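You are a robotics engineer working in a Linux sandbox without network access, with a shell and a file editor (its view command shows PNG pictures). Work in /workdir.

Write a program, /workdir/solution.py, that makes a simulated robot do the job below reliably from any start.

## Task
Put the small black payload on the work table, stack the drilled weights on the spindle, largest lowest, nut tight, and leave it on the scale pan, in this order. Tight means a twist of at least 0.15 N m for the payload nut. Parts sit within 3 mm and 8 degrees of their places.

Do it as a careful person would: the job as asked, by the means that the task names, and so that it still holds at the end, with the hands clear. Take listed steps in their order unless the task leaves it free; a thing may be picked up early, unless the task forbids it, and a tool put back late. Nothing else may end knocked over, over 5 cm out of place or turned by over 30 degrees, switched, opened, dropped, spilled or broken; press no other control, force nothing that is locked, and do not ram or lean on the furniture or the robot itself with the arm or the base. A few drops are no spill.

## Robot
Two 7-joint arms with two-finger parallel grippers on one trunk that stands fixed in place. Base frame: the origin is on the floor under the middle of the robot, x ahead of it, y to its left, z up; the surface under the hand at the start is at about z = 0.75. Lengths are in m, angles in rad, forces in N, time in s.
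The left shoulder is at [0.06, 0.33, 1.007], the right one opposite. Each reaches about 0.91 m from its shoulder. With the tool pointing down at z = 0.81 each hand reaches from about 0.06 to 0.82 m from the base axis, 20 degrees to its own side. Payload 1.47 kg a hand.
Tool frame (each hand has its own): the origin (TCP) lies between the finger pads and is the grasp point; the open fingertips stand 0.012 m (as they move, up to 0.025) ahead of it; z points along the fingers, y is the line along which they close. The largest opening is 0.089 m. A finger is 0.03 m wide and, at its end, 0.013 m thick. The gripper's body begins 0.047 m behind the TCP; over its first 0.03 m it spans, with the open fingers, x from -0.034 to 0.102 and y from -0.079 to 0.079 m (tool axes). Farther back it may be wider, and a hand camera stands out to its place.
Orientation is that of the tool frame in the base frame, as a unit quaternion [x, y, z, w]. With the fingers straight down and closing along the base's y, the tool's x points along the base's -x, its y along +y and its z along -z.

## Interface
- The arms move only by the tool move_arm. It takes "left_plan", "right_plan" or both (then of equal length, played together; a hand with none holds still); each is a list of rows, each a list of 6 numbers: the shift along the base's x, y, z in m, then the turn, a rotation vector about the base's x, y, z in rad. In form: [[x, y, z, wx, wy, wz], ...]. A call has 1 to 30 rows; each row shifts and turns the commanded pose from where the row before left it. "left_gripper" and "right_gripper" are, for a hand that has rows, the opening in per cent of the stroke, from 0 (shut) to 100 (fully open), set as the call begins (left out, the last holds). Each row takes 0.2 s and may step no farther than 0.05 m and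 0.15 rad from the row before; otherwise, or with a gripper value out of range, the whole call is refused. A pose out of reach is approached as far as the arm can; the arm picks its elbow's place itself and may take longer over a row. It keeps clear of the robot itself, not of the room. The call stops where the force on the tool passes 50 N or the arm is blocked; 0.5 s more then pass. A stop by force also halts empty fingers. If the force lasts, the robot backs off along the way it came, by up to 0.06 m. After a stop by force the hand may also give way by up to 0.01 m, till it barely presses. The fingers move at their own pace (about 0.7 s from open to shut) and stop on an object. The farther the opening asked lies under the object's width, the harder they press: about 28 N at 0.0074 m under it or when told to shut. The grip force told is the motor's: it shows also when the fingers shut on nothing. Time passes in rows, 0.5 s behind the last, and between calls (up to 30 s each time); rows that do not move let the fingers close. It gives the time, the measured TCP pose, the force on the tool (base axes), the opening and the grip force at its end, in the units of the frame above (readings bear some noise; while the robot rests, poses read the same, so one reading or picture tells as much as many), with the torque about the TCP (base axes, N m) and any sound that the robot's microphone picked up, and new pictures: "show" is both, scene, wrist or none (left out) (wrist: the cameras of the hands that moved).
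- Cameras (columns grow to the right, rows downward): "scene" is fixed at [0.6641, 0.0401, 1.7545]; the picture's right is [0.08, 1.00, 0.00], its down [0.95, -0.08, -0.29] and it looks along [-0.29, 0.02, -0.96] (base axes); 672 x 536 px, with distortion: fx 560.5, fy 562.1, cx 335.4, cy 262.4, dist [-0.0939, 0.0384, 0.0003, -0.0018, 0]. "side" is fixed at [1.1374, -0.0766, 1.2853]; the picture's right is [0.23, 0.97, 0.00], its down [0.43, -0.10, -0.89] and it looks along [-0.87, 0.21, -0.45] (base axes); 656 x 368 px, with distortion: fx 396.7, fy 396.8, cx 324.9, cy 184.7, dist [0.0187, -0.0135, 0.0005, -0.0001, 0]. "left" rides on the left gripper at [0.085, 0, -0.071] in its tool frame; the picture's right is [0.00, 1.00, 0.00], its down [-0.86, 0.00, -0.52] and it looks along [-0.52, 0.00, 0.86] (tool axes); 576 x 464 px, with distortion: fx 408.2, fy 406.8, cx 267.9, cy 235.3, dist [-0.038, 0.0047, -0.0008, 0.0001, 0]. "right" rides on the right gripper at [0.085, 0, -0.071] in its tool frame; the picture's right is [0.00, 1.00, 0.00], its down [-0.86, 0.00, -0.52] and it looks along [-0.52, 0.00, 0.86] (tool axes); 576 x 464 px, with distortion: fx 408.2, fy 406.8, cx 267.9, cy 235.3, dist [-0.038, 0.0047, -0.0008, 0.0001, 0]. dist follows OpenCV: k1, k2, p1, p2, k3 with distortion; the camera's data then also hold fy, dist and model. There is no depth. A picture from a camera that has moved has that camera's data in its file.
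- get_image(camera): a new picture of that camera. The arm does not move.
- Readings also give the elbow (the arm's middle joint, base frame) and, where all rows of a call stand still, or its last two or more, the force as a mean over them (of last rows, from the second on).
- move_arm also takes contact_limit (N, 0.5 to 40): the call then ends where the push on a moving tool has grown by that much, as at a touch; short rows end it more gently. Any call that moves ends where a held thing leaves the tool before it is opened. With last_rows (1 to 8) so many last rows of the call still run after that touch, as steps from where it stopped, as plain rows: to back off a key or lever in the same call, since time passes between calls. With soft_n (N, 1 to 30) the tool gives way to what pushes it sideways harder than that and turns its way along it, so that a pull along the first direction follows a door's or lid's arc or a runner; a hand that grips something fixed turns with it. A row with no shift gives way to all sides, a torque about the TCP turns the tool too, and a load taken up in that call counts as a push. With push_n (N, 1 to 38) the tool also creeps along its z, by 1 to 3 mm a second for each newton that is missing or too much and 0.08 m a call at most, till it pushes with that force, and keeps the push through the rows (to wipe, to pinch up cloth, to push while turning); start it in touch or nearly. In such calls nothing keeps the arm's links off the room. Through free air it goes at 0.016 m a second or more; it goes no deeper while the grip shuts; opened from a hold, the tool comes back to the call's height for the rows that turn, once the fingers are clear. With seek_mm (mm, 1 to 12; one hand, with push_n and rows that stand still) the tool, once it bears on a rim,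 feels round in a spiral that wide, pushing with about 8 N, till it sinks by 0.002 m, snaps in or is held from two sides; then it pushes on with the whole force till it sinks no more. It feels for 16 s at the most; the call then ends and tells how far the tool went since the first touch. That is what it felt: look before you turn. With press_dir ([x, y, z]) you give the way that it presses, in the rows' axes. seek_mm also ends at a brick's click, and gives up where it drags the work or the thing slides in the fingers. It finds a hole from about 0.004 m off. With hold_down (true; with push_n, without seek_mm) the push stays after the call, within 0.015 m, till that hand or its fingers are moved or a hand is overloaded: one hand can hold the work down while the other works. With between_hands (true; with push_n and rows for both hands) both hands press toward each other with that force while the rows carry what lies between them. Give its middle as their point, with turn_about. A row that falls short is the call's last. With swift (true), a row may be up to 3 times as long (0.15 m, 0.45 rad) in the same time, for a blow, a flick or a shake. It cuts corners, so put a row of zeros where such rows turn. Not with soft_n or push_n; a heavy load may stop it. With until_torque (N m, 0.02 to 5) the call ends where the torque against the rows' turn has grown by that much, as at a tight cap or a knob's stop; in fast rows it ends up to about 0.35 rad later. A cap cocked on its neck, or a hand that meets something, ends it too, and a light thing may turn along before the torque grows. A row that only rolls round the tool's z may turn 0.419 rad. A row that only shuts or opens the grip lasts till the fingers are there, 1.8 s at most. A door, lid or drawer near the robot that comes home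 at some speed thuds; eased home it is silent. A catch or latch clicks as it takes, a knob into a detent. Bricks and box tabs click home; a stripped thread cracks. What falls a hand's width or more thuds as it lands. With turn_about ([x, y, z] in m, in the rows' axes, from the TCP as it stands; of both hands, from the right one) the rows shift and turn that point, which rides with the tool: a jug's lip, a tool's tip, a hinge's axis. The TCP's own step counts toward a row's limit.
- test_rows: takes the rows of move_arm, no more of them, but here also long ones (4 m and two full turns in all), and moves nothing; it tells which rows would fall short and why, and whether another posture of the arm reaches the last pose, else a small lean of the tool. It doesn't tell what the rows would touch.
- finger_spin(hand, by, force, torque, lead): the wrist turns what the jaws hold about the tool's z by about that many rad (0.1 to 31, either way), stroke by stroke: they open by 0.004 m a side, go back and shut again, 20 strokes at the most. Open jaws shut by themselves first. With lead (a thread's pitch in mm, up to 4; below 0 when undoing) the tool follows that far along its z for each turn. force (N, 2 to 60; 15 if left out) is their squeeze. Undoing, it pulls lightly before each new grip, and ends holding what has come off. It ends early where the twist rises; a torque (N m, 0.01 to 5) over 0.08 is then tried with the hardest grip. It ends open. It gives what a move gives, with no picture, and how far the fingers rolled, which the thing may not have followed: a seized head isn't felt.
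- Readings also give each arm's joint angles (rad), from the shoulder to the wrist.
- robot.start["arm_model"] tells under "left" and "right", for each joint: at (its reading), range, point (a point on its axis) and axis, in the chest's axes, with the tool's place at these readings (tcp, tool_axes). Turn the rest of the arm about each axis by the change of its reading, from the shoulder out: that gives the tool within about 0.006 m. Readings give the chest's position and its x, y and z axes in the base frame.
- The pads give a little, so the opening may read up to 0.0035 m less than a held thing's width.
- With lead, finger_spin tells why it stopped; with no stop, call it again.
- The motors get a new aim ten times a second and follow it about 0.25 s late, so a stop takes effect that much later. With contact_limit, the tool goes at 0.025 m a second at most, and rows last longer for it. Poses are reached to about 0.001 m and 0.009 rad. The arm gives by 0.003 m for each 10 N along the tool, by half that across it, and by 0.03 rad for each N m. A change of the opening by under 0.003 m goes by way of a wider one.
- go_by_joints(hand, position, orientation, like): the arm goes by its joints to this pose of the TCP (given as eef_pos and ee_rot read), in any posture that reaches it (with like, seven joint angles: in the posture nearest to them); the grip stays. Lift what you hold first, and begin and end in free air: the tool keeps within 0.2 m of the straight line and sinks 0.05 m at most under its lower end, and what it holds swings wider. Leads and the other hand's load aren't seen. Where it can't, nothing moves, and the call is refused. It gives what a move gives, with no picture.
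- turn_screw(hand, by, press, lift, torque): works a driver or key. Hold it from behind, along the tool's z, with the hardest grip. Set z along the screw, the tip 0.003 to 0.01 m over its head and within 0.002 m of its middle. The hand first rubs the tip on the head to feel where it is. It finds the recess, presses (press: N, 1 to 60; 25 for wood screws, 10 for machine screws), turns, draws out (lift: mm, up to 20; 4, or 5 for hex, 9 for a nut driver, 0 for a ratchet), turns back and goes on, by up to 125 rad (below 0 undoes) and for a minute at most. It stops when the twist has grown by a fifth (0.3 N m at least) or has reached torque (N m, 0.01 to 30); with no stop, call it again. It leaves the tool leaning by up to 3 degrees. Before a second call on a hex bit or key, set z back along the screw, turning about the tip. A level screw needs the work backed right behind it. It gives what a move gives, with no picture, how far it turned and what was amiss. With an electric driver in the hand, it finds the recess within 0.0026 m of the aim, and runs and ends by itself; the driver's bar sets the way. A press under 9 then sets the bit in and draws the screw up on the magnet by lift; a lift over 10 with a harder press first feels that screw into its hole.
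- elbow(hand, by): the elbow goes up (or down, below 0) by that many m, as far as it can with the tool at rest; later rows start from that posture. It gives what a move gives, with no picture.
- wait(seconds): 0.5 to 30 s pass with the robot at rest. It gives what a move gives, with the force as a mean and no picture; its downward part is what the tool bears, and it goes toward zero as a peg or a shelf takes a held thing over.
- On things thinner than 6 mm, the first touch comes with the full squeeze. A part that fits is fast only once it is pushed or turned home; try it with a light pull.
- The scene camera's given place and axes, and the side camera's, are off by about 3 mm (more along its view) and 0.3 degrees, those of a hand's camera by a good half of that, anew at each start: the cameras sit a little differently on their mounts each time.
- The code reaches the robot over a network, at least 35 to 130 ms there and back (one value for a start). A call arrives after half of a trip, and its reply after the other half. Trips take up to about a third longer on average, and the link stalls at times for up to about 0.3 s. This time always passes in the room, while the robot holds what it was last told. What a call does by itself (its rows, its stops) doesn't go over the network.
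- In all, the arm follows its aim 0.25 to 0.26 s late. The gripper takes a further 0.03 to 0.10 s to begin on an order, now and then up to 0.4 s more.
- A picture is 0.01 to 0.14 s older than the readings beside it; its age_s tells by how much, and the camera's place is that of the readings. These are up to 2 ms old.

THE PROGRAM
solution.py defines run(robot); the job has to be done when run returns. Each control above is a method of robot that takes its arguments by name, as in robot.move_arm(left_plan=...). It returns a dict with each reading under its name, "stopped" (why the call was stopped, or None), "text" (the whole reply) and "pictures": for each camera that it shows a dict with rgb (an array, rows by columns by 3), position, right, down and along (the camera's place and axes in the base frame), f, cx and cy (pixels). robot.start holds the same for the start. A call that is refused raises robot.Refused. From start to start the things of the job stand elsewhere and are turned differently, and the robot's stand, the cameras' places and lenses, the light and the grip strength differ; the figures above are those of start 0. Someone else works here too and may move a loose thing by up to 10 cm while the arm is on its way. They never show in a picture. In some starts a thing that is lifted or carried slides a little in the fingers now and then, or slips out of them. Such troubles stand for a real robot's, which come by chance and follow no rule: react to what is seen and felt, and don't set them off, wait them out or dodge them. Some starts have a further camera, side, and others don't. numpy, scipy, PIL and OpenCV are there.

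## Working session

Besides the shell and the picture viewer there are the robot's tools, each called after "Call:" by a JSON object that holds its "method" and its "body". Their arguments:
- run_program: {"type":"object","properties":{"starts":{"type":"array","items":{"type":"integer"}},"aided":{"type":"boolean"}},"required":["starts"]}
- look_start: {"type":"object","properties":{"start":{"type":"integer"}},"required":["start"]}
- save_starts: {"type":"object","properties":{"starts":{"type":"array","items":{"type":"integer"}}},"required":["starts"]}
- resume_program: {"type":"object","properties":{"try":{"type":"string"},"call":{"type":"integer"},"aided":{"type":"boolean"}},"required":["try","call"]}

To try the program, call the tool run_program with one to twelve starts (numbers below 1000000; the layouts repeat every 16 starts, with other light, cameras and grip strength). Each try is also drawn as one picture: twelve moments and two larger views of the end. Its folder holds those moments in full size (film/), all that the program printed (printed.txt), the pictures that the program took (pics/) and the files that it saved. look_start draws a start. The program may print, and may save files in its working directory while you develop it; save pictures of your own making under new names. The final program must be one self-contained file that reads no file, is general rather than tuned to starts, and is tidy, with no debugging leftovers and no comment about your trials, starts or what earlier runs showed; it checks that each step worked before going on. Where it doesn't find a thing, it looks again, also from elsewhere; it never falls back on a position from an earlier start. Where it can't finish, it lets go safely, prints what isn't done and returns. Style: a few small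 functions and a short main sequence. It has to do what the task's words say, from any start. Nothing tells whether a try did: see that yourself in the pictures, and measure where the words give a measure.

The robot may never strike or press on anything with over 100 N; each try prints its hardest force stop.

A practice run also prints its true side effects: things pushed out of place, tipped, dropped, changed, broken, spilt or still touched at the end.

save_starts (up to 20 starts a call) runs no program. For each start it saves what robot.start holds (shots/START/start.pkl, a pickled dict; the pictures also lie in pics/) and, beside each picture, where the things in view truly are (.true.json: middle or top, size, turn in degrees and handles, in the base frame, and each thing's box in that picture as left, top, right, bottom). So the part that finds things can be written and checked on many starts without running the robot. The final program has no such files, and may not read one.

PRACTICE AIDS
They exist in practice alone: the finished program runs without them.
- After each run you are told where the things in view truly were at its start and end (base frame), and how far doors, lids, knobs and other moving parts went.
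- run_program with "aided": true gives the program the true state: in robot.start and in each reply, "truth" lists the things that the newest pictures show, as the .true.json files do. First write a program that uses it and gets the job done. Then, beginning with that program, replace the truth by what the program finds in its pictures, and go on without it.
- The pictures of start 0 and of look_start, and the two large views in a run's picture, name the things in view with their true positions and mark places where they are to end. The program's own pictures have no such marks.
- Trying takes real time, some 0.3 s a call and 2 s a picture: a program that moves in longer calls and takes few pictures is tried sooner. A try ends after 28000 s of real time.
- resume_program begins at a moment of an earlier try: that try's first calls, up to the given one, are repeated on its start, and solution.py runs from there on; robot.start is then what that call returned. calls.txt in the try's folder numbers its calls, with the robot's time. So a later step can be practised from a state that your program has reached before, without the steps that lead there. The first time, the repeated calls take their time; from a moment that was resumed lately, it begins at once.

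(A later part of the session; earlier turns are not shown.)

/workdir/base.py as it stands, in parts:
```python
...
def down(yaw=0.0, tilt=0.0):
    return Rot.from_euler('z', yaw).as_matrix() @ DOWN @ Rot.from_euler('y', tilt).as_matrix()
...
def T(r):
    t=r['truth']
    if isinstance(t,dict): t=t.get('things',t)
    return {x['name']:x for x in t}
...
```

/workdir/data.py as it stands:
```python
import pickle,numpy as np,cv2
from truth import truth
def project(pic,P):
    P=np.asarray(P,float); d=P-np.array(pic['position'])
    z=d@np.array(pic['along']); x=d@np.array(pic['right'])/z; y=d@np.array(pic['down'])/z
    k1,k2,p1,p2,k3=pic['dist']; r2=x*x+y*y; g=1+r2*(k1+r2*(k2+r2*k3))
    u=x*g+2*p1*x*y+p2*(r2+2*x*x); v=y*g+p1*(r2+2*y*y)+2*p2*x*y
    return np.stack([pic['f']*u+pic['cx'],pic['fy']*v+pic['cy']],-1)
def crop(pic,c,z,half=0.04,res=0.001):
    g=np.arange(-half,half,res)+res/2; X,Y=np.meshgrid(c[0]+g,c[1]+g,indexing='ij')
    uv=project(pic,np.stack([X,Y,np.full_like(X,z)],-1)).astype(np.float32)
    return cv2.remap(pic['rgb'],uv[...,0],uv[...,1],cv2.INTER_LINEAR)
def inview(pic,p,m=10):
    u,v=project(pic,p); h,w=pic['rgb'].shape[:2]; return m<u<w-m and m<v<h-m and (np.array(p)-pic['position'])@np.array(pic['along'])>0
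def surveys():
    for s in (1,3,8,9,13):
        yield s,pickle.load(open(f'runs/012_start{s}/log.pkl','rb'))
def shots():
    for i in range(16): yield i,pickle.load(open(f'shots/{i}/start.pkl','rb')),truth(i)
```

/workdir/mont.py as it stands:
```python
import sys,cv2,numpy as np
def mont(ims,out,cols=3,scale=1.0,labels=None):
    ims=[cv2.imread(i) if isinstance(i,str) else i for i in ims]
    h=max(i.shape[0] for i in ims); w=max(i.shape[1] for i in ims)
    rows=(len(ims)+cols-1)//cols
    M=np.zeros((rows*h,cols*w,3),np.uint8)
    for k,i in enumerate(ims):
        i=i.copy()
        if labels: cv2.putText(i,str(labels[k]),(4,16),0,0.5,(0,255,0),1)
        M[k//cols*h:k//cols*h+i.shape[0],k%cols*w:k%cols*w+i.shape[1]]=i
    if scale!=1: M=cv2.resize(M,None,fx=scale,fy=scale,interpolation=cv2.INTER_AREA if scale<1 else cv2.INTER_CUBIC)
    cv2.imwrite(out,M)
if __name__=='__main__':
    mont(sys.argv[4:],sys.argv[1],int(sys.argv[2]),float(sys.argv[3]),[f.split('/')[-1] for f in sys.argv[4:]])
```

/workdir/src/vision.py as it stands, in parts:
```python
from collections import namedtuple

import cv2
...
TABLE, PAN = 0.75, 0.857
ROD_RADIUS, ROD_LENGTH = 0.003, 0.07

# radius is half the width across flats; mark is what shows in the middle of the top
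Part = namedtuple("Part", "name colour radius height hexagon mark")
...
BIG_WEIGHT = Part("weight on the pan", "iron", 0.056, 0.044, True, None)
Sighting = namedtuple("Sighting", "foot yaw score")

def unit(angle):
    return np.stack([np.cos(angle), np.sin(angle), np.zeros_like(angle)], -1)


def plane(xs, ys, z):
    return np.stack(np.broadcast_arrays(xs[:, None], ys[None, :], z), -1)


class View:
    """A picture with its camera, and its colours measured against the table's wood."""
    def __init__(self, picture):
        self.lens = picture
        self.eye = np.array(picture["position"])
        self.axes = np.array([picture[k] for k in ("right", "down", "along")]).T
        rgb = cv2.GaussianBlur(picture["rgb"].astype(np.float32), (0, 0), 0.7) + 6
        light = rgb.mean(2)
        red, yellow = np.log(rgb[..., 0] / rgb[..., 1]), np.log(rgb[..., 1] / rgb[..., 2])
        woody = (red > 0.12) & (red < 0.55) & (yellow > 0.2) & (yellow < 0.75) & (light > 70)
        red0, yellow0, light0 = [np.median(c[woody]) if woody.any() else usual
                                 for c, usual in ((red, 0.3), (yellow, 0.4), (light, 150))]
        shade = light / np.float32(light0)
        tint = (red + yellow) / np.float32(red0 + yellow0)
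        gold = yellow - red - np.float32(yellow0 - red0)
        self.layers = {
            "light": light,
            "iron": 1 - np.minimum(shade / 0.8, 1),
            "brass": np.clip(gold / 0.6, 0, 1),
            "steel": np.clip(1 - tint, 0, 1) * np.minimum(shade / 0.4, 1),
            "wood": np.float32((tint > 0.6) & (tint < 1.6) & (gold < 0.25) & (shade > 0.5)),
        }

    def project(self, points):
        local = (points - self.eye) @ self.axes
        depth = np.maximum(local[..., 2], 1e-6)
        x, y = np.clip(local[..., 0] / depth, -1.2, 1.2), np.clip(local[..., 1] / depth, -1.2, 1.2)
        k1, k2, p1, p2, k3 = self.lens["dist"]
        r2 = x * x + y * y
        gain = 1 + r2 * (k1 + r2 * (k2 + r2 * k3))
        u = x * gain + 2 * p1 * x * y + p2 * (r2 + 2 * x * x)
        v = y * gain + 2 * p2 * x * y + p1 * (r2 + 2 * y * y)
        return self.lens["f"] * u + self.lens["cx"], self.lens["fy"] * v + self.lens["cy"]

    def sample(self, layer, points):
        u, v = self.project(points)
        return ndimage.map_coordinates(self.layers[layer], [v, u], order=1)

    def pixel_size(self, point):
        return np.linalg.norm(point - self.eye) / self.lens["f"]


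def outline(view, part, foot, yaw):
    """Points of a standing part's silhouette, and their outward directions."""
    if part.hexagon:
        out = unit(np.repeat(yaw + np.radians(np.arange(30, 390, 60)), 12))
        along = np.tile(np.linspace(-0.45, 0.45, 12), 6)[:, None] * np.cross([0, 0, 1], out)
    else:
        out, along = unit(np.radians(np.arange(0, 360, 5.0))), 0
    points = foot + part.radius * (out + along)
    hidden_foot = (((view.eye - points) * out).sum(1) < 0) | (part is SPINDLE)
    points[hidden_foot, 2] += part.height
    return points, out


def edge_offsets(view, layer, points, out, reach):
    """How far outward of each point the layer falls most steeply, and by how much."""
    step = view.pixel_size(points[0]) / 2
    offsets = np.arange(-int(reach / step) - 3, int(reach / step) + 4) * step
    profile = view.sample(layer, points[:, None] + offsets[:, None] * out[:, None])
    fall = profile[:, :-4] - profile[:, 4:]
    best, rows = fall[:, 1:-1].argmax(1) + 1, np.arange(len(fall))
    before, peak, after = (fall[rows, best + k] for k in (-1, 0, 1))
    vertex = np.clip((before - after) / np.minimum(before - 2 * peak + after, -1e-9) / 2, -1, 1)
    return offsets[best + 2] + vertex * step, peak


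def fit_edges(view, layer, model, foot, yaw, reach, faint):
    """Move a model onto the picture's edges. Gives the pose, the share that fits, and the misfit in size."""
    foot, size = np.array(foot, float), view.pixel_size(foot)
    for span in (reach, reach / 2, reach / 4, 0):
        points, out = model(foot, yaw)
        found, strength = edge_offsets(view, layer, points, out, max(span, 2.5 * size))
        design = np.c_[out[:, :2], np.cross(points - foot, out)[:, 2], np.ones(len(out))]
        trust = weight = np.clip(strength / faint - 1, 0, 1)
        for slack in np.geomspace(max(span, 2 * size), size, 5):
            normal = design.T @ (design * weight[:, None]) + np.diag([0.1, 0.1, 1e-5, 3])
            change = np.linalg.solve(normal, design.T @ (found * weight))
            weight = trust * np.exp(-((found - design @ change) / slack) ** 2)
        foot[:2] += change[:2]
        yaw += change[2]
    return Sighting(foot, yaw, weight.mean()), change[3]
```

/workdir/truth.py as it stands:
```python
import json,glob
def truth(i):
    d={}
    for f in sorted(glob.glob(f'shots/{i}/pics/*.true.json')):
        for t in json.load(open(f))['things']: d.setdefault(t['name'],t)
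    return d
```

```bash
cd /workdir && python3 - <<'E'
s=open('src/vision.py').read()
a=s.index('# radius is half'); b=s.index('Sighting =')
s=s[:a]+'''# A part's outline has `radius` (half the width across flats) at its top, `height` up, and
# `low_radius` at its lower edge, `low` up. `mark` is what shows in the middle of its top.
Part = namedtuple("Part", "name colour hexagon radius height low_radius low mark")
LARGE = Part("large weight", "iron", True, 0.023, 0.021, 0.0202, 0.001, "hole")
MEDIUM = Part("medium weight", "iron", True, 0.017, 0.017, 0.015, 0.001, "hole")
SMALL = Part("small weight", "iron", True, 0.0136, 0.013, 0.012, 0.001, "hole")
NUT = Part("nut", "brass", False, 0.0127, 0.014, 0.0127, 0.0045, "hole")
SPINDLE = Part("spindle", "steel", False, 0.022, 0.009, 0.022, 0.009, None)
PAYLOAD = Part("payload", "iron", True, 0.023, 0.021, 0.0202, 0.001, "screw")
BIG_WEIGHT = Part("weight on the pan", "iron", True, 0.056, 0.044, 0.05, 0.001, None)
'''+s[b:]
a=s.index('def outline'); b=s.index('def edge_offsets')
s=s[:a]+'''def outline(view, part, foot, yaw):
    """Points of a standing part's silhouette, and their outward directions."""
    if part.hexagon:
        out = unit(np.repeat(yaw + np.radians(np.arange(30, 390, 60)), 12))
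        shape = out + np.tile(np.linspace(-0.45, 0.45, 12), 6)[:, None] * np.cross(UP, out)
    else:
        shape = out = unit(np.radians(np.arange(0, 360, 5.0)))
    top = foot + part.radius * shape + part.height * UP
    low = foot + part.low_radius * shape + part.low * UP
    side_shows = (np.cross(np.cross(UP, out), top - low) * (view.eye - top)).sum(1) > 0
    return np.where(side_shows[:, None], low, top), out


'''+s[b:]
s=s.replace('ROD_RADIUS,','UP = np.array([0.0, 0.0, 1.0])\nROD_RADIUS,')
s=s.replace('"light": light,','"light": light,\n            "dark": -np.log(light),')
s+='''

def shows_mark(view, part, foot):
    """Whether the middle of the top is a dark hole or a bright screw head, as the part's should be."""
    if part.mark is None:
        return True
    top, ring = (PAYLOAD_HEIGHT, 0.009) if part.mark == "screw" else (part.height - 0.001, 0.0065)
    out = unit(np.radians(np.arange(0, 360, 20.0)))
    middle, around = (np.median(view.sample("light", foot + top * UP + r * out)) for r in (0.0015, ring))
    return middle > 1.4 * around if part.mark == "screw" else middle < 0.8 * around


def candidates(view, part, level):
    """Places where a patch of the part's colour and size stands alone, the likeliest first."""
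    points = plane(np.arange(*AREA[0], 0.002), np.arange(*AREA[1], 0.002), level + part.height * 0.7)
    colour = view.sample(part.colour, points)
    cells = np.arange(-int(900 * part.radius), int(900 * part.radius) + 1) * 0.002 / part.radius
    r = np.hypot(cells[:, None], cells[None, :])
    inner, outer = r < 0.9, (r > 1.3) & (r < 1.7)
    response = cv2.filter2D(colour, -1, inner / inner.sum() - outer / outer.sum())
    peaks = (response > 0.15) & (response == ndimage.maximum_filter(response, 11))
    return [np.r_[p[:2], level] for p in points[peaks][np.argsort(-response[peaks])][:12]]


def find_in(view, part, level):
    """The best sighting of the part, standing at that level, or None."""
    found = []
    for foot in candidates(view, part, level):
        for yaw in np.radians([0, 20, 40] if part.hexagon else [0]):
            seen, misfit = fit_edges(view, part.colour, partial(outline, view, part), foot, yaw, 0.006, 0.08)
            if abs(misfit) < 0.0013 and seen.score > 0.4 and shows_mark(view, part, seen.foot):
                found.append(seen)
    return max(found, key=lambda seen: seen.score, default=None)
'''
s=s.replace('from collections import namedtuple','from collections import namedtuple\nfrom functools import partial')
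s=s.replace('UP = np','AREA = (0.16, 0.92), (-0.3, 0.62)\nPAYLOAD_HEIGHT = 0.037\nUP = np',1)
open('src/vision.py','w').write(s)
E
cat > t_find.py <<'E'
import sys,time; sys.path.insert(0,'src')
from vision import *
from data import surveys,shots,inview
np.set_printoptions(precision=2,suppress=True,linewidth=200)
names={'large drilled weight':LARGE,'medium drilled weight':MEDIUM,'small drilled weight':SMALL,'payload nut':NUT,'payload spindle':SPINDLE,'small black payload':PAYLOAD,'two kilo iron weight':BIG_WEIGHT}
items=[]
for s,d in surveys():
    tt={}
    for e in d['log']: tt.update(e['truth'])
    for e in d['log']:
        if e['tag'] not in('cal0','cal1','cal3'): items.append((f'{s}{e["tag"][:5]}',e['pic'],{**tt,**e['truth']},e['truth'],e['tag']=='scene'))
for i,S,t in shots(): items.append((f'{i}shot',S['pictures']['scene'],t,t,True))
st={n:dict(hit=[],miss=[],false=[]) for n in names}; t0=time.time()
for tag,pic,tt,vis,sc in items:
    v=View(pic)
    for n,p in names.items():
        g=find_in(v,p,PAN if p in(PAYLOAD,BIG_WEIGHT) else TABLE); t=tt.get(n)
        if g is not None and t and np.linalg.norm(g.foot[:2]-t['centre'][:2])<0.012: st[n]['hit'].append(g.score)
        elif g is not None: st[n]['false'].append((tag,g.foot[:2].round(2).tolist(),round(float(g.score),2)))
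        elif n in vis and inview(pic,t['centre'],30):
            r=np.array(t['centre'])-v.eye; th=np.degrees(np.arctan2(np.hypot(*r[:2]),-r[2]))
            if th<42: st[n]['miss'].append(f'{tag}/{th:.0f}')
print((time.time()-t0)/len(items))
for n,a in st.items(): print(n,len(a['hit']),np.percentile(a['hit'],[5,25,50,95]),'miss',a['miss'],'FALSE',a['false'])
E
python3 t_find.py
```

```text
1.1576939365010204
large drilled weight 53 [0.66 0.78 0.84 0.96] miss ['1paylo/32', '3s2/33'] FALSE []
medium drilled weight 61 [0.55 0.81 0.87 0.96] miss ['3s4/36', '0shot/4', '5shot/11'] FALSE [('1s0', [0.4, -0.02], 0.44), ('1paylo', [0.59, -0.06], 0.41), ('3small', [0.48, 0.1], 0.5), ('3large', [0.46, 0.02], 0.41), ('13small', [0.72, -0.04], 0.52)]
small drilled weight 53 [0.59 0.79 0.88 0.98] miss ['0shot/11', '2shot/13', '10shot/9', '15shot/6'] FALSE [('1s0', [0.5, -0.03], 0.56), ('1s1', [0.61, -0.15], 0.59), ('1large', [0.5, -0.02], 0.53), ('3large', [0.53, 0.06], 0.4), ('9large', [0.51, -0.14], 0.54), ('9paylo', [0.48, -0.02], 0.42), ('13s1', [0.56, -0.09], 0.56), ('14shot', [0.3, 0.26], 0.54)]
payload nut 56 [0.7  0.87 0.92 0.98] miss [] FALSE []
payload spindle 60 [0.68 0.91 0.93 0.99] miss ['13s0/38'] FALSE [('3s3', [0.43, 0.13], 0.41), ('8s3', [0.42, -0.04], 0.4), ('11shot', [0.35, 0.01], 0.81), ('12shot', [0.46, 0.02], 0.83)]
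small black payload 8 [0.45 0.56 0.72 0.82] miss ['1s4/21', '1small/24', '3s0/37', '3scene/10', '3small/24', '8scene/7', '8s4/21', '8small/23', '9s4/25', '9small/23', '13scene/13', '13s4/29', '13small/23', '0shot/16', '2shot/14', '3shot/10', '4shot/16', '6shot/8', '7shot/14', '8shot/7', '10shot/18', '11shot/7', '12shot/11', '13shot/13', '15shot/15'] FALSE [('3s4', [0.53, 0.27], 0.43), ('13s2', [0.61, 0.11], 0.42)]
two kilo iron weight 14 [0.43 0.47 0.55 0.64] miss ['1s2/31', '1s4/37', '8scene/14', '8s4/36', '4shot/21', '8shot/14', '11shot/14', '13shot/20'] FALSE [('1s0', [0.54, 0.18], 0.53), ('1scene', [0.59, -0.14], 0.51), ('8s0', [0.53, 0.2], 0.44), ('9scene', [0.37, -0.14], 0.43), ('1shot', [0.59, -0.14], 0.5), ('5shot', [0.37, 0.32], 0.43), ('9shot', [0.37, -0.14], 0.42)]
```

```bash
cd /workdir && python3 -c "
from data import *
from mont import mont
ims=[];lab=[]
for s,d in surveys():
    for e in d['log']:
        t=e['truth'].get('small black payload')
        if t and e['tag'] in('s0','s2','s4','small black payload','scene') and inview(e['pic'],t['centre']):
            ims.append((255*(crop(e['pic'],t['centre'],.878,.05,.0005)[...,::-1]/255)**.7).astype(np.uint8)); lab.append(f'{s}{e[\"tag\"][:3]}')
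mont(ims,'viz/a.png',7,1,lab)
"
```

```text
(no output)
```

View /workdir/viz/a.png

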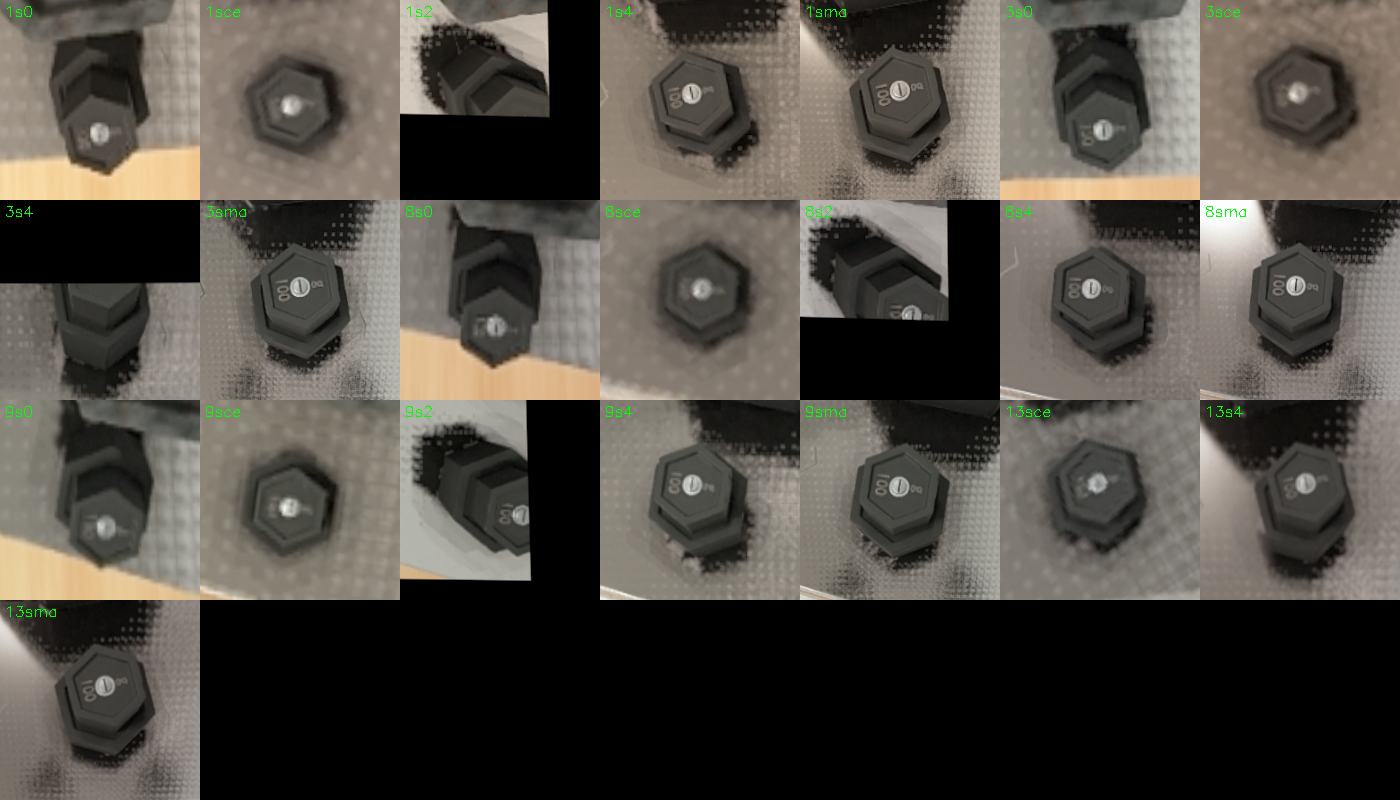

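```bash
cd /workdir && python3 - <<'E'
s=open('src/vision.py').read()
a=s.index('def shows_mark')
s=s[:a]+'''def ring(radius, height, foot, yaw):
    out = unit(np.radians(np.arange(0, 360, 10.0)))
    return foot + radius * out + height * UP, out


def ring_light(view, foot, radius, height):
    return np.median(view.sample("light", ring(radius, height, foot, 0)[0]))


def patches(view, layer, radius, level, height):
    """Feet of the things that show a round patch of that layer, the likeliest first."""
    points = plane(np.arange(*AREA[0], 0.002), np.arange(*AREA[1], 0.002), level + height)
    cells = np.arange(-int(900 * radius), int(900 * radius) + 1) * 0.002 / radius
    r = np.hypot(cells[:, None], cells[None, :])
    inner, outer = r < 0.9, (r > 1.3) & (r < 1.8)
    response = cv2.filter2D(view.sample(layer, points), -1, inner / inner.sum() - outer / outer.sum())
    steep = np.linalg.norm((points - view.eye)[..., :2], axis=2) < view.eye[2] - level
    peaks = (response > 0.15) & (response == ndimage.maximum_filter(response, 11)) & steep
    return points[peaks][np.argsort(-response[peaks])][:12] - height * UP


def fit_outline(view, part, foot, reach):
    fits = [fit_edges(view, part.colour, partial(outline, view, part), foot, yaw, reach, 0.08)
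            for yaw in np.radians([0, 20, 40] if part.hexagon else [0])]
    return max(fits, key=lambda seen: seen.score)


def find_payload(view, level):
    """The payload shows as a bright screw head in the middle of a black hexagon."""
    for foot in patches(view, "bright", SCREW_RADIUS, level, SCREW_HEIGHT):
        head = fit_edges(view, "bright", partial(ring, SCREW_RADIUS, SCREW_HEIGHT), foot, 0, 0.003, 0.1)
        inside, *around = (ring_light(view, head.foot, r, SCREW_HEIGHT) for r in (0.003, 0.008, 0.011, 0.014))
        if head.score > 0.6 and abs(head.misfit) < 0.0015 and inside > 1.7 * max(around):
            body = fit_outline(view, PAYLOAD, head.foot, 0.003)
            if body.score > 0.2:
                yield head._replace(yaw=body.yaw, score=(head.score + body.score) / 2)


def find_part(view, part, level):
    """Weights and nut are told by outline, size and hole, the spindle by its bare grey disc."""
    for foot in patches(view, part.colour, part.radius, level, 0.7 * part.height):
        seen = fit_outline(view, part, foot, 0.006)
        middle, around = (ring_light(view, seen.foot, r, part.height - 0.001) for r in (0.0015, 0.0065))
        marked = middle > 0.5 * around > 0.18 * view.wood_light if part is SPINDLE else middle < 0.8 * around
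        if seen.score > 0.5 and abs(seen.misfit) < 0.0012 and marked:
            yield seen


def find(views, part, level=TABLE):
    """The best sighting of the part, standing at that level, or None. Sharp views count for more."""
    found = [(seen.score - 100 * view.pixel_size(seen.foot), seen) for view in views
             for seen in (find_payload(view, level) if part is PAYLOAD else find_part(view, part, level))]
    return max(found, key=lambda pair: pair[0])[1] if found else None


class Table:
    """How high things stand on the table, cell by cell."""

    STEP = 0.004

    def __init__(self, views, payload):
        self.points = plane(np.arange(*AREA[0], self.STEP), np.arange(*AREA[1], self.STEP), TABLE)
        wood = np.any([view.sample("wood", self.points) > 0.9 for view in views], 0)
        self.top = self.filled(cv2.convexHull, ndimage.binary_opening(wood, iterations=4))
        taken = ndimage.binary_opening(self.top & ~wood)
        pieces, _ = ndimage.label(cv2.morphologyEx(np.uint8(taken), cv2.MORPH_OPEN, np.ones((19, 19))))
        scale = self.filled(lambda cells: cv2.boxPoints(cv2.minAreaRect(cells)),
                            pieces == pieces[self.cell(payload)])
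        dark = np.mean([view.sample("iron", self.points + (BIG_WEIGHT_TOP - TABLE) * UP) for view in views], 0)
        middle = np.argmax(cv2.GaussianBlur(dark * scale, (0, 0), 0.03 / self.STEP))
        self.big_weight = self.points.reshape(-1, 3)[middle]
        self.height = np.where(scale, PAN, np.where(taken, CLUTTER_TOP, TABLE))
        self.height[self.near(self.big_weight, BIG_WEIGHT_RADIUS)] = BIG_WEIGHT_TOP

    @staticmethod
    def filled(shape_of, mask):
        corners = np.int32(np.round(shape_of(cv2.findNonZero(np.uint8(mask)))))
        return cv2.fillConvexPoly(np.zeros(mask.shape, np.uint8), corners, 1) > 0

    def cell(self, points):
        index = np.round((points - self.points[0, 0])[..., :2] / self.STEP).astype(int)
        return tuple(np.clip(index[..., k], 0, self.points.shape[k] - 1) for k in (0, 1))

    def near(self, point, radius):
        return np.linalg.norm((self.points - point)[..., :2], axis=2) < radius
'''
s=s.replace('"foot yaw score")','"foot yaw score misfit")').replace('return Sighting(foot, yaw, weight.mean()), change[3]','return Sighting(foot, yaw, weight.mean(), change[3])')
s=s.replace('"dark": -np.log(light),','"dark": -np.log(light),\n            "bright": np.log(light),')
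s=s.replace('PAYLOAD_HEIGHT = 0.037','SCREW_RADIUS, SCREW_HEIGHT = 0.005, 0.038\nBIG_WEIGHT_RADIUS, BIG_WEIGHT_TOP, CLUTTER_TOP = 0.066, 0.901, 0.795')
s=s.replace('        shade = light','        self.wood_light = light0\n        shade = light')
import re
s=re.sub(r'BIG_WEIGHT = .*\n','',s)
open('src/vision.py','w').write(s)
s=open('t_find.py').read()
s=s.replace(",'two kilo iron weight':BIG_WEIGHT","").replace("find_in(v,p,PAN if p in(PAYLOAD,BIG_WEIGHT) else TABLE)","find([v],p,PAN if p is PAYLOAD else TABLE)")
s=s.replace("st[n]['hit'].append(g.score)","st[n]['hit'].append(g.score); (p is PAYLOAD) and print(f'{tag}:{(np.degrees(g.yaw)-t[\"yaw\"]+30)%60-30:.0f}/{g.misfit*1000:.1f}',end=' ')")
open('t_find.py','w').write(s)
E
python3 t_find.py
cat > t_map.py <<'E'
import sys,time; sys.path.insert(0,'src')
from vision import *
from data import surveys
from mont import mont
ims=[]
for s,d in surveys():
    tt={}
    for e in d['log']: tt.update(e['truth'])
    V=[View(e['pic']) for e in d['log'][:6]]
    t=Table(V,np.array(tt['small black payload']['centre']))
    print(s,t.big_weight,tt['two kilo iron weight']['centre'])
    im=np.uint8(np.dstack([np.clip((t.height-.75)/.151*255,0,255)]*3)); im[~t.top]=(80,0,0)
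    cnt=np.sum([v.sample('wood',t.points)>0.9 for v in V],0); im[...,1]=np.maximum(im[...,1],cnt*12)
    im=cv2.resize(im,None,fx=2,fy=2,interpolation=cv2.INTER_NEAREST)
    for n in('bench scale','wooden weight tray'):
        if n in tt:
            o=tt[n]; c=np.array(o['centre'][:2]); a=np.radians(o['yaw']); R=np.array([[np.cos(a),-np.sin(a)],[np.sin(a),np.cos(a)]])
            P=c+(np.array([[1,1],[1,-1],[-1,-1],[-1,1]])*o['size'][:2]/2)@R.T
            cv2.polylines(im,[np.int32((P-t.points[0,0,:2])[:,::-1]/.002)],True,(0,0,255))
    ims.append(im)
mont(ims,'viz/a.png',3,1)
E
python3 t_map.py
```

```text
9s2:-1/-0.4 0.8982838524712456
large drilled weight 53 [0.66 0.78 0.84 0.96] miss ['1paylo/32', '3s2/33'] FALSE []
medium drilled weight 57 [0.69 0.83 0.87 0.97] miss ['1s0/35', '1paylo/41', '3s4/36', '3paylo/37', '0shot/4', '5shot/11', '14shot/6'] FALSE [('3small', [0.48, 0.11], 0.51), ('13small', [0.58, 0.11], 0.52), ('13small', [0.72, -0.04], 0.52)]
small drilled weight 50 [0.64 0.8  0.87 0.98] miss ['9s2/12', '2shot/13', '10shot/9', '11shot/7', '15shot/6'] FALSE [('1s0', [0.5, -0.03], 0.56), ('1s1', [0.5, -0.02], 0.58), ('1large', [0.5, -0.02], 0.53), ('3small', [0.48, 0.1], 0.54), ('13s1', [0.56, -0.09], 0.56), ('13small', [0.58, 0.1], 0.58), ('14shot', [0.3, 0.26], 0.54)]
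payload nut 49 [0.69 0.89 0.93 0.98] miss [] FALSE []
payload spindle 55 [0.78 0.91 0.94 0.99] miss ['13s0/38', '12shot/9'] FALSE []
small black payload 1 [0.56 0.56 0.56 0.56] miss ['1scene/4', '1s4/21', '1small/24', '3s0/37', '3scene/10', '3small/24', '8scene/7', '8s4/21', '8small/23', '9scene/4', '9s4/25', '9small/23', '13scene/13', '13s4/29', '13small/23', '0shot/16', '1shot/4', '2shot/14', '3shot/10', '4shot/16', '5shot/16', '6shot/8', '7shot/14', '8shot/7', '9shot/4', '10shot/18', '11shot/7', '12shot/11', '13shot/13', '14shot/12', '15shot/15'] FALSE [('3s2', [0.63, -0.22], 0.49), ('3paylo', [0.67, -0.2], 0.53), ('8s2', [0.32, -0.22], 0.42), ('13s3', [0.74, -0.21], 0.55)]
1 [0.616 0.164 0.75 ] [0.551, 0.171, 0.879]
3 [0.412 0.244 0.75 ] [0.401, 0.262, 0.879]
8 [0.54 0.18 0.75] [0.548, 0.204, 0.879]
9 [0.532 0.212 0.75 ] [0.518, 0.225, 0.879]
13 [0.544 0.256 0.75 ] [0.485, 0.25, 0.879]
```

View /workdir/viz/a.png

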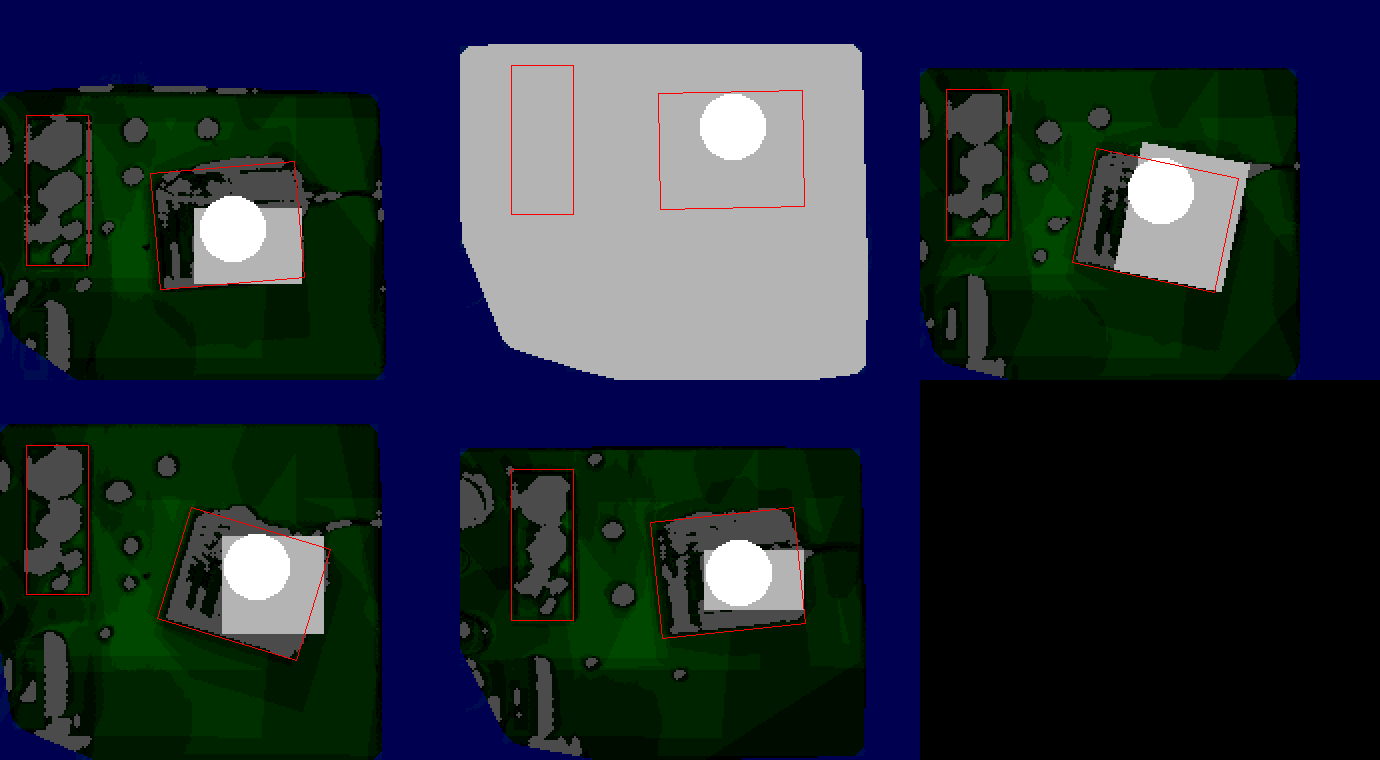

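```bash
cd /workdir && cat > t_col.py <<'E'
import sys,time; sys.path.insert(0,'src')
from vision import *
from data import surveys
from mont import mont
np.set_printoptions(precision=2,suppress=True,linewidth=200)
ims=[]
for s,d in surveys():
    if s not in(1,3,13): continue
    e=d['log'][3]; rgb=cv2.GaussianBlur(e['pic']['rgb'].astype(np.float32),(0,0),.7)+6
    light=rgb.mean(2); red,yel=np.log(rgb[...,0]/rgb[...,1]),np.log(rgb[...,1]/rgb[...,2])
    woody=(red>.12)&(red<.55)&(yel>.2)&(yel<.75)&(light>70); r0,y0,l0=[np.median(c[woody]) for c in(red,yel,light)]
    print(s,r0,y0,l0)
    cm=lambda a:cv2.applyColorMap(np.uint8(np.clip(a,0,1)*255),cv2.COLORMAP_TURBO)
    ims+=[e['pic']['rgb'][...,::-1].copy(),cm((red-r0)/.6+.5),cm((yel-y0)/.6+.5),cm(light/l0/2)]
    e=d['log'][6]; v=View(e['pic']); c=e['truth']['small black payload']['centre']; f=np.array([*c[:2],PAN])
    P=patches(v,'bright',SCREW_RADIUS,PAN,SCREW_HEIGHT); k=np.argmin(np.linalg.norm(P-f,axis=1)); print(k,(P[k]-f)*1000)
    h=fit_edges(v,'bright',partial(ring,SCREW_RADIUS,SCREW_HEIGHT),f,0,.005,.1); print(h,[ring_light(v,h.foot,r,SCREW_HEIGHT) for r in(.003,.008,.011,.014)],fit_outline(v,PAYLOAD,h.foot,.003))
mont(ims,'viz/a.png',4,0.62)
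E
python3 t_col.py
```

```text
1 0.27036723 0.41938388 167.22566
11 [ 52. 108.   0.]
Sighting(foot=array([0.67, 0.18, 0.86]), yaw=np.float64(-1.6616292990110328e-15), score=np.float64(0.976669828156963), misfit=np.float64(-0.00028303462104236525)) [np.float32(142.42532), np.float32(50.30178), np.float32(49.435116), np.float32(46.263386)] Sighting(foot=array([0.67, 0.18, 0.86]), yaw=np.float64(0.2270467822263146), score=np.float64(0.37497826644139987), misfit=np.float64(0.0002471235807616591))
3 0.23697455 0.38252082 182.18109
6 [80. 32.  0.]
Sighting(foot=array([0.51, 0.27, 0.86]), yaw=np.float64(4.505098272713349e-15), score=np.float64(0.9746088146198927), misfit=np.float64(-0.0002850205846710719)) [np.float32(138.79861), np.float32(49.028008), np.float32(47.292038), np.float32(44.781982)] Sighting(foot=array([0.52, 0.27, 0.86]), yaw=np.float64(0.1420875706264587), score=np.float64(0.3189558180691827), misfit=np.float64(0.0005732546303263948))
13 0.25831208 0.3628539 154.79236
5 [77. 75.  0.]
Sighting(foot=array([0.6 , 0.27, 0.86]), yaw=np.float64(6.252365315835027e-15), score=np.float64(0.9719197985194228), misfit=np.float64(-0.0002636372351591788)) [np.float32(128.91705), np.float32(40.845116), np.float32(40.284294), np.float32(38.473667)] Sighting(foot=array([0.6 , 0.27, 0.86]), yaw=np.float64(0.257526540834021), score=np.float64(0.3340030610105993), misfit=np.float64(6.311038543226635e-05))
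```

View /workdir/viz/a.png

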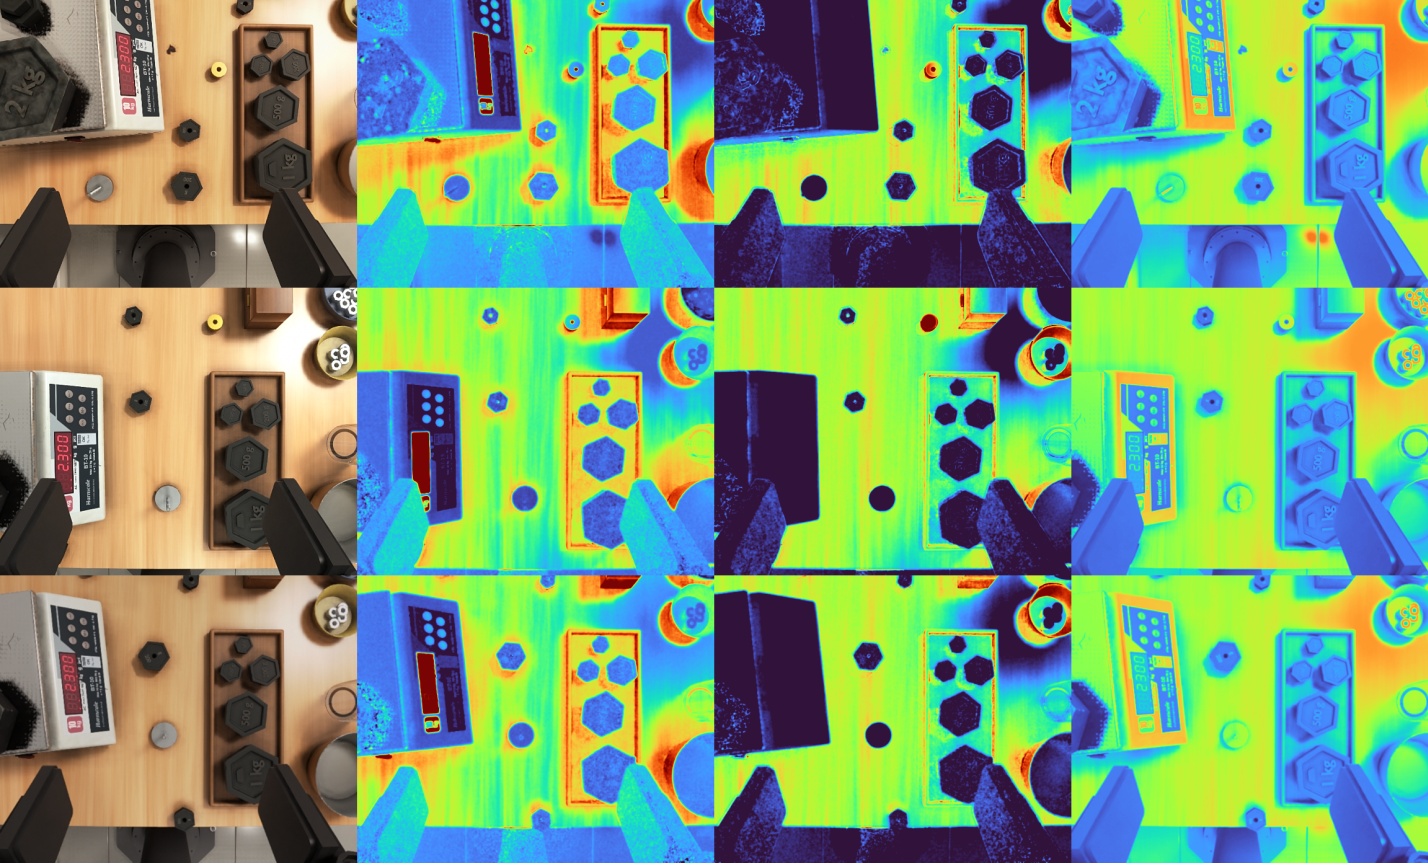

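```bash
cd /workdir && python3 - <<'E'
s=open('src/vision.py').read()
a=s.index('        self.wood_light'); b=s.index('    def project')
s=s[:a]+'''        shade = light / np.float32(light0)
        red, yellow = red - np.float32(red0), yellow - np.float32(yellow0)
        self.layers = {
            "light": shade,
            "bright": np.log(shade),
            "dark": -np.log(shade),
            "iron": 1 - np.minimum(shade / 0.8, 1),
            "brass": np.clip((yellow - red) / 0.6, 0, 1),
            "steel": np.clip(-(red + yellow) / np.float32(red0 + yellow0), 0, 1) * np.minimum(shade / 0.4, 1),
            "wood": np.float32((abs(red) < 0.18) & (abs(yellow) < 0.16) & (shade > 0.68)),
        }

'''+s[b:]
s=s.replace("0.18 * view.wood_light","0.18")
a=s.index('class Table')
s=s[:a]+'''class Table:
    """How high things stand on the table, cell by cell."""

    STEP = 0.004

    def __init__(self, views, payload):
        self.points = plane(np.arange(*AREA[0], self.STEP), np.arange(*AREA[1], self.STEP), TABLE)
        wood = np.any([ndimage.binary_opening(view.sample("wood", self.points) > 0.9, np.ones((4, 4)))
                       for view in views], 0)
        rim = cv2.convexHull(cv2.findNonZero(np.uint8(wood)))
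        self.top = cv2.fillConvexPoly(np.zeros(wood.shape, np.uint8), rim, 1) > 0
        taken = ndimage.binary_opening(self.top & ~wood, np.ones((4, 4)))
        scale = self.scale_outline(wood, payload)
        self.height = np.where(scale, PAN, np.where(taken, CLUTTER_TOP, TABLE))
        big = find(views, BIG_WEIGHT, PAN, lambda foot: scale[self.cell(foot)])
        self.height[scale if big is None else self.near(big.foot, 0.066)] = PAN + BIG_WEIGHT.height

    def scale_outline(self, wood, payload):
        """The rectangle of the scale's size, under the payload, that hides the table best."""
        def within(points, yaw, margin):
            return (abs(points[..., :2] @ unit(yaw + np.array([0, np.pi / 2]))[:, :2].T)
                    < SCALE_SIZE / 2 + margin).all(-1)

        cells = np.arange(-55, 56) * self.STEP
        fits = []
        for yaw in np.radians(np.arange(-90, 90, 2.0)):
            inner, outer = (within(plane(cells, cells, 0), yaw, margin) for margin in (0, 0.015))
            match = cv2.filter2D(np.float32(wood), -1, np.float32(outer) - 3 * inner, borderType=0)
            match[~within(self.points - payload, yaw, -0.02)] = -np.inf
            fits.append((match.max(), yaw, match.argmax()))
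        _, yaw, middle = max(fits)
        return within(self.points - self.points.reshape(-1, 3)[middle], yaw, 0.002)

    def cell(self, points):
        index = np.round((points - self.points[0, 0])[..., :2] / self.STEP).astype(int)
        return tuple(np.clip(index[..., k], 0, self.points.shape[k] - 1) for k in (0, 1))

    def near(self, point, radius):
        return np.linalg.norm((self.points - point)[..., :2], axis=2) < radius
'''
s=s.replace('BIG_WEIGHT_RADIUS, BIG_WEIGHT_TOP, CLUTTER_TOP = 0.066, 0.901, 0.795','SCALE_SIZE = np.array([0.233, 0.289])\nCLUTTER_TOP = 0.795')
s=s.replace('Sighting = ','BIG_WEIGHT = Part("weight on the pan", "iron", True, 0.056, 0.044, 0.05, 0.001, None)\nSighting = ')
a=s.index('def find_part'); b=s.index('class Table')
s=s[:a]+'''def find_part(view, part, level):
    """Weights and nut are told by outline, size and hole, the spindle by its bare grey disc."""
    for foot in patches(view, part.colour, part.radius, level, 0.7 * part.height):
        seen = fit_outline(view, part, foot, max(0.006, part.radius / 4))
        middle, around = (ring_light(view, seen.foot, r, part.height - 0.001) for r in (0.0015, 0.0065))
        if part is BIG_WEIGHT:
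            likely = seen.score > 0.25 and abs(seen.misfit) < 0.004
        else:
            marked = around > 0.36 if part is SPINDLE else middle < 0.8 * around
            likely = marked and seen.score > 0.6 and abs(seen.misfit) < 0.0012
        if likely:
            yield seen


def find(views, part, level=TABLE, allowed=lambda foot: True):
    """The best sighting of the part, standing at that level, or None. Sharp views count for more."""
    found = [(seen.score - 100 * view.pixel_size(seen.foot), seen) for view in views
             for seen in (find_payload(view, level) if part is PAYLOAD else find_part(view, part, level))
             if allowed(seen.foot)]
    return max(found, key=lambda pair: pair[0])[1] if found else None


'''+s[b:]
open('src/vision.py','w').write(s)
s=open('t_map.py').read()
s=s.replace("print(s,t.big_weight,","print(s,t.points[t.height>.9].mean(0),")
open('t_map.py','w').write(s)
E
python3 t_find.py; python3 t_map.py
```

```text
1scene:3/-0.1 1s4:-1/-0.2 1small:0/-0.3 3s0:-1/-0.1 3scene:0/0.0 3small:-1/-0.3 8scene:2/0.0 8s4:-1/-0.3 8small:1/-0.4 9s0:0/0.1 9scene:-2/-0.2 9s4:-1/-0.2 9small:0/-0.2 13scene:1/-0.1 13s4:0/-0.1 13small:1/-0.3 1shot:1/-0.1 2shot:6/-0.2 3shot:1/0.0 4shot:2/0.0 5shot:2/0.2 6shot:0/0.1 7shot:-4/0.0 8shot:2/-0.0 9shot:-2/-0.2 11shot:-4/-0.0 12shot:2/0.0 13shot:1/-0.1 14shot:-1/-0.0 15shot:-2/-0.1 0.8573079992223669
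large drilled weight 51 [0.69 0.78 0.85 0.96] miss ['1paylo/32', '3s2/33', '13s4/34', '15shot/12'] FALSE []
medium drilled weight 55 [0.72 0.83 0.87 0.97] miss ['1s0/35', '1paylo/41', '3s4/36', '3paylo/37', '0shot/4', '5shot/11', '14shot/6'] FALSE []
small drilled weight 47 [0.75 0.81 0.89 0.98] miss ['1s3/15', '9s2/12', '2shot/13', '10shot/9', '11shot/7', '14shot/9', '15shot/6'] FALSE []
payload nut 48 [0.72 0.9  0.93 0.98] miss [] FALSE []
payload spindle 52 [0.89 0.92 0.94 0.99] miss ['13s0/38', '12shot/9'] FALSE [('11shot', [0.35, 0.01], 0.81)]
small black payload 30 [0.66 0.71 0.81 0.89] miss [] FALSE [('1s2', [0.43, -0.16], 0.49), ('1s3', [0.69, 0.04], 0.63), ('3s1', [0.47, 0.12], 0.53), ('3s2', [0.52, 0.11], 0.7), ('8s1', [0.49, 0.05], 0.46), ('9s1', [0.53, 0.06], 0.56), ('9s2', [0.57, 0.06], 0.57), ('9s3', [0.62, 0.05], 0.57), ('13s2', [0.59, 0.11], 0.62), ('13s3', [0.65, 0.1], 0.65), ('0shot', [0.5, 0.08], 0.77), ('10shot', [0.63, 0.07], 0.77)]
1 [0.55077895 0.17140585 0.75      ] [0.551, 0.171, 0.879]
3 [0.40406527 0.26307226 0.75      ] [0.401, 0.262, 0.879]
8 [0.54529907 0.20230374 0.75      ] [0.548, 0.204, 0.879]
9 [0.51711552 0.22760793 0.75      ] [0.518, 0.225, 0.879]
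13 [0.48709027 0.25071981 0.75      ] [0.485, 0.25, 0.879]
```

View /workdir/viz/a.png

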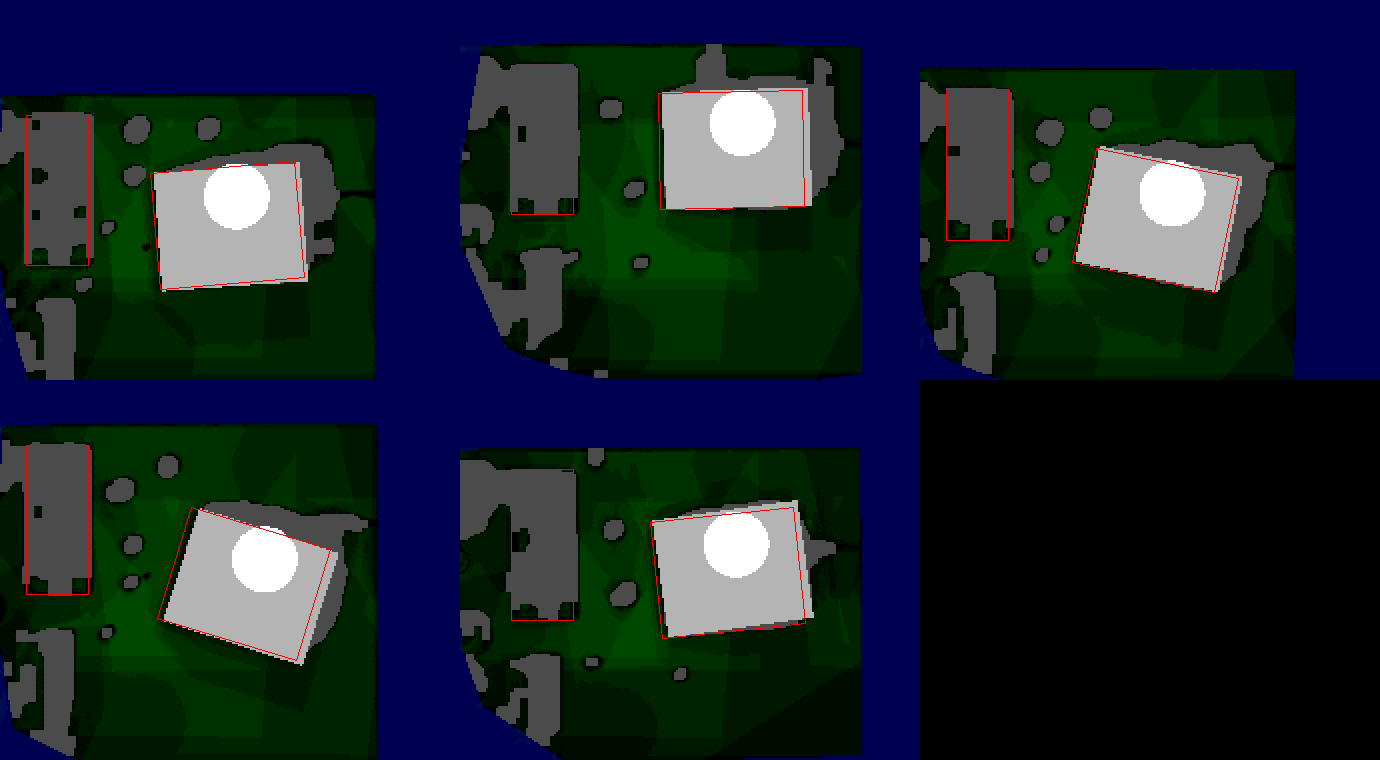

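```bash
cd /workdir && cat > t_cov.py <<'E'
import numpy as np
from base import down
from scipy.spatial.transform import Rotation as Rot
AX=np.array([[0,1,0],[-.86,0,-.52],[-.52,0,.86]]).T; AX/=np.linalg.norm(AX,axis=0); E=np.array([.085,0,-.071])
def pix(th,pos,R,P):
    eye=pos+R@(E+th[:3]); A=R@Rot.from_rotvec(th[3:6]).as_matrix()@AX; l=(P-eye)@A; return 408*l[:2]/l[2]
def back(th,pos,R,uv,z):
    eye=pos+R@(E+th[:3]); A=R@Rot.from_rotvec(th[3:6]).as_matrix()@AX; d=A@np.r_[uv/408,1]; return (eye+d*(z-eye[2])/d[2])[:2]
def jac(f,n):
    return np.array([(f(np.eye(n)[k]*1e-6)-f(np.zeros(n)))/1e-6 for k in range(n)]).T
def ev(name,views):
    V=[(np.array([0,0,z])+down(np.radians(y))@[dx,dy,0],down(np.radians(y))) for y,dx,dy,z in views]
    f=lambda t:np.concatenate([pix(t,p,R,np.array([t[6],t[7],.759])) for p,R in V])
    J=jac(f,8)/0.25; C=np.linalg.inv(J.T@J+np.diag(1/np.r_[[.002]*3,[.003]*3,1,1]**2))[:6,:6]
    R=down(0); p=np.array([0,0,.9])+R@[-.03,0,0]; z6=np.zeros(6); hole=p+[0,0,-.01]; tipp=np.array([0,0,.82])
    u1,u2=pix(z6,p,R,hole),pix(z6,p,R,tipp)
    G=jac(lambda t:back(t,p,R,u1,hole[2])-back(t,p,R,u2,.82),6); H=jac(lambda t:back(t,p,R,u1,hole[2]),6)
    print(name.ljust(22),'rel',(np.sqrt(np.diag(G@C@G.T))*1000).round(2),'abs held',(np.sqrt(np.diag(H@C@H.T))*1000).round(2),'maxpix',np.abs(f(np.zeros(8)).reshape(-1,2)).max(0).round())
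ev('none',[(0,0,0,.9)])
ev('2 yaws',[(0,0,0,.9),(180,0,0,.9)])
ev('2 yaws+low',[(0,0,0,.9),(180,0,0,.9),(180,0,0,.83)])
ev('3: far/near/turn',[(0,-.04,0,.9),(0,.04,0,.83),(180,0,0,.86)])
ev('4',[(0,-.03,0,.9),(0,-.04,0,.83),(0,.04,0,.83),(180,0,0,.86)])
ev('4 high',[(0,-.03,0,.92),(0,-.04,0,.865),(0,.07,0,.865),(180,0,0,.865)])
ev('5 high',[(0,-.03,0,.95),(0,-.04,0,.865),(0,.07,0,.865),(180,-.04,0,.865),(180,.07,0,.865)])
ev('5 high 90',[(0,-.03,0,.95),(0,-.04,0,.865),(0,.07,0,.865),(90,-.04,0,.865),(90,.07,0,.865)])
ev('4 low',[(0,-.03,0,.92),(0,-.04,0,.84),(0,.05,0,.84),(120,0,0,.84)])
ev('4 tilt',[(0,-.03,0,.92),(0,0.0,0,.81),(180,0,0,.81),(180,-.03,0,.92)])
E
python3 t_cov.py
```

```text
none                   rel [1.37 0.23] abs held [2.94 2.03] maxpix [ 0. 67.]
2 yaws                 rel [1.28 0.22] abs held [1.27 0.39] maxpix [ 0. 67.]
2 yaws+low             rel [0.67 0.16] abs held [0.52 0.22] maxpix [ 0. 67.]
3: far/near/turn       rel [0.22 0.13] abs held [0.29 0.23] maxpix [  0. 142.]
4                      rel [0.23 0.12] abs held [0.25 0.16] maxpix [  0. 122.]
4 high                 rel [0.31 0.15] abs held [0.38 0.23] maxpix [  0. 131.]
5 high                 rel [0.24 0.12] abs held [0.31 0.19] maxpix [  0. 143.]
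5 high 90              rel [0.24 0.12] abs held [0.32 0.2 ] maxpix [  0. 143.]
4 low                  rel [0.23 0.12] abs held [0.24 0.15] maxpix [  0. 131.]
4 tilt                 rel [0.31 0.08] abs held [0.18 0.09] maxpix [  0. 131.]
```

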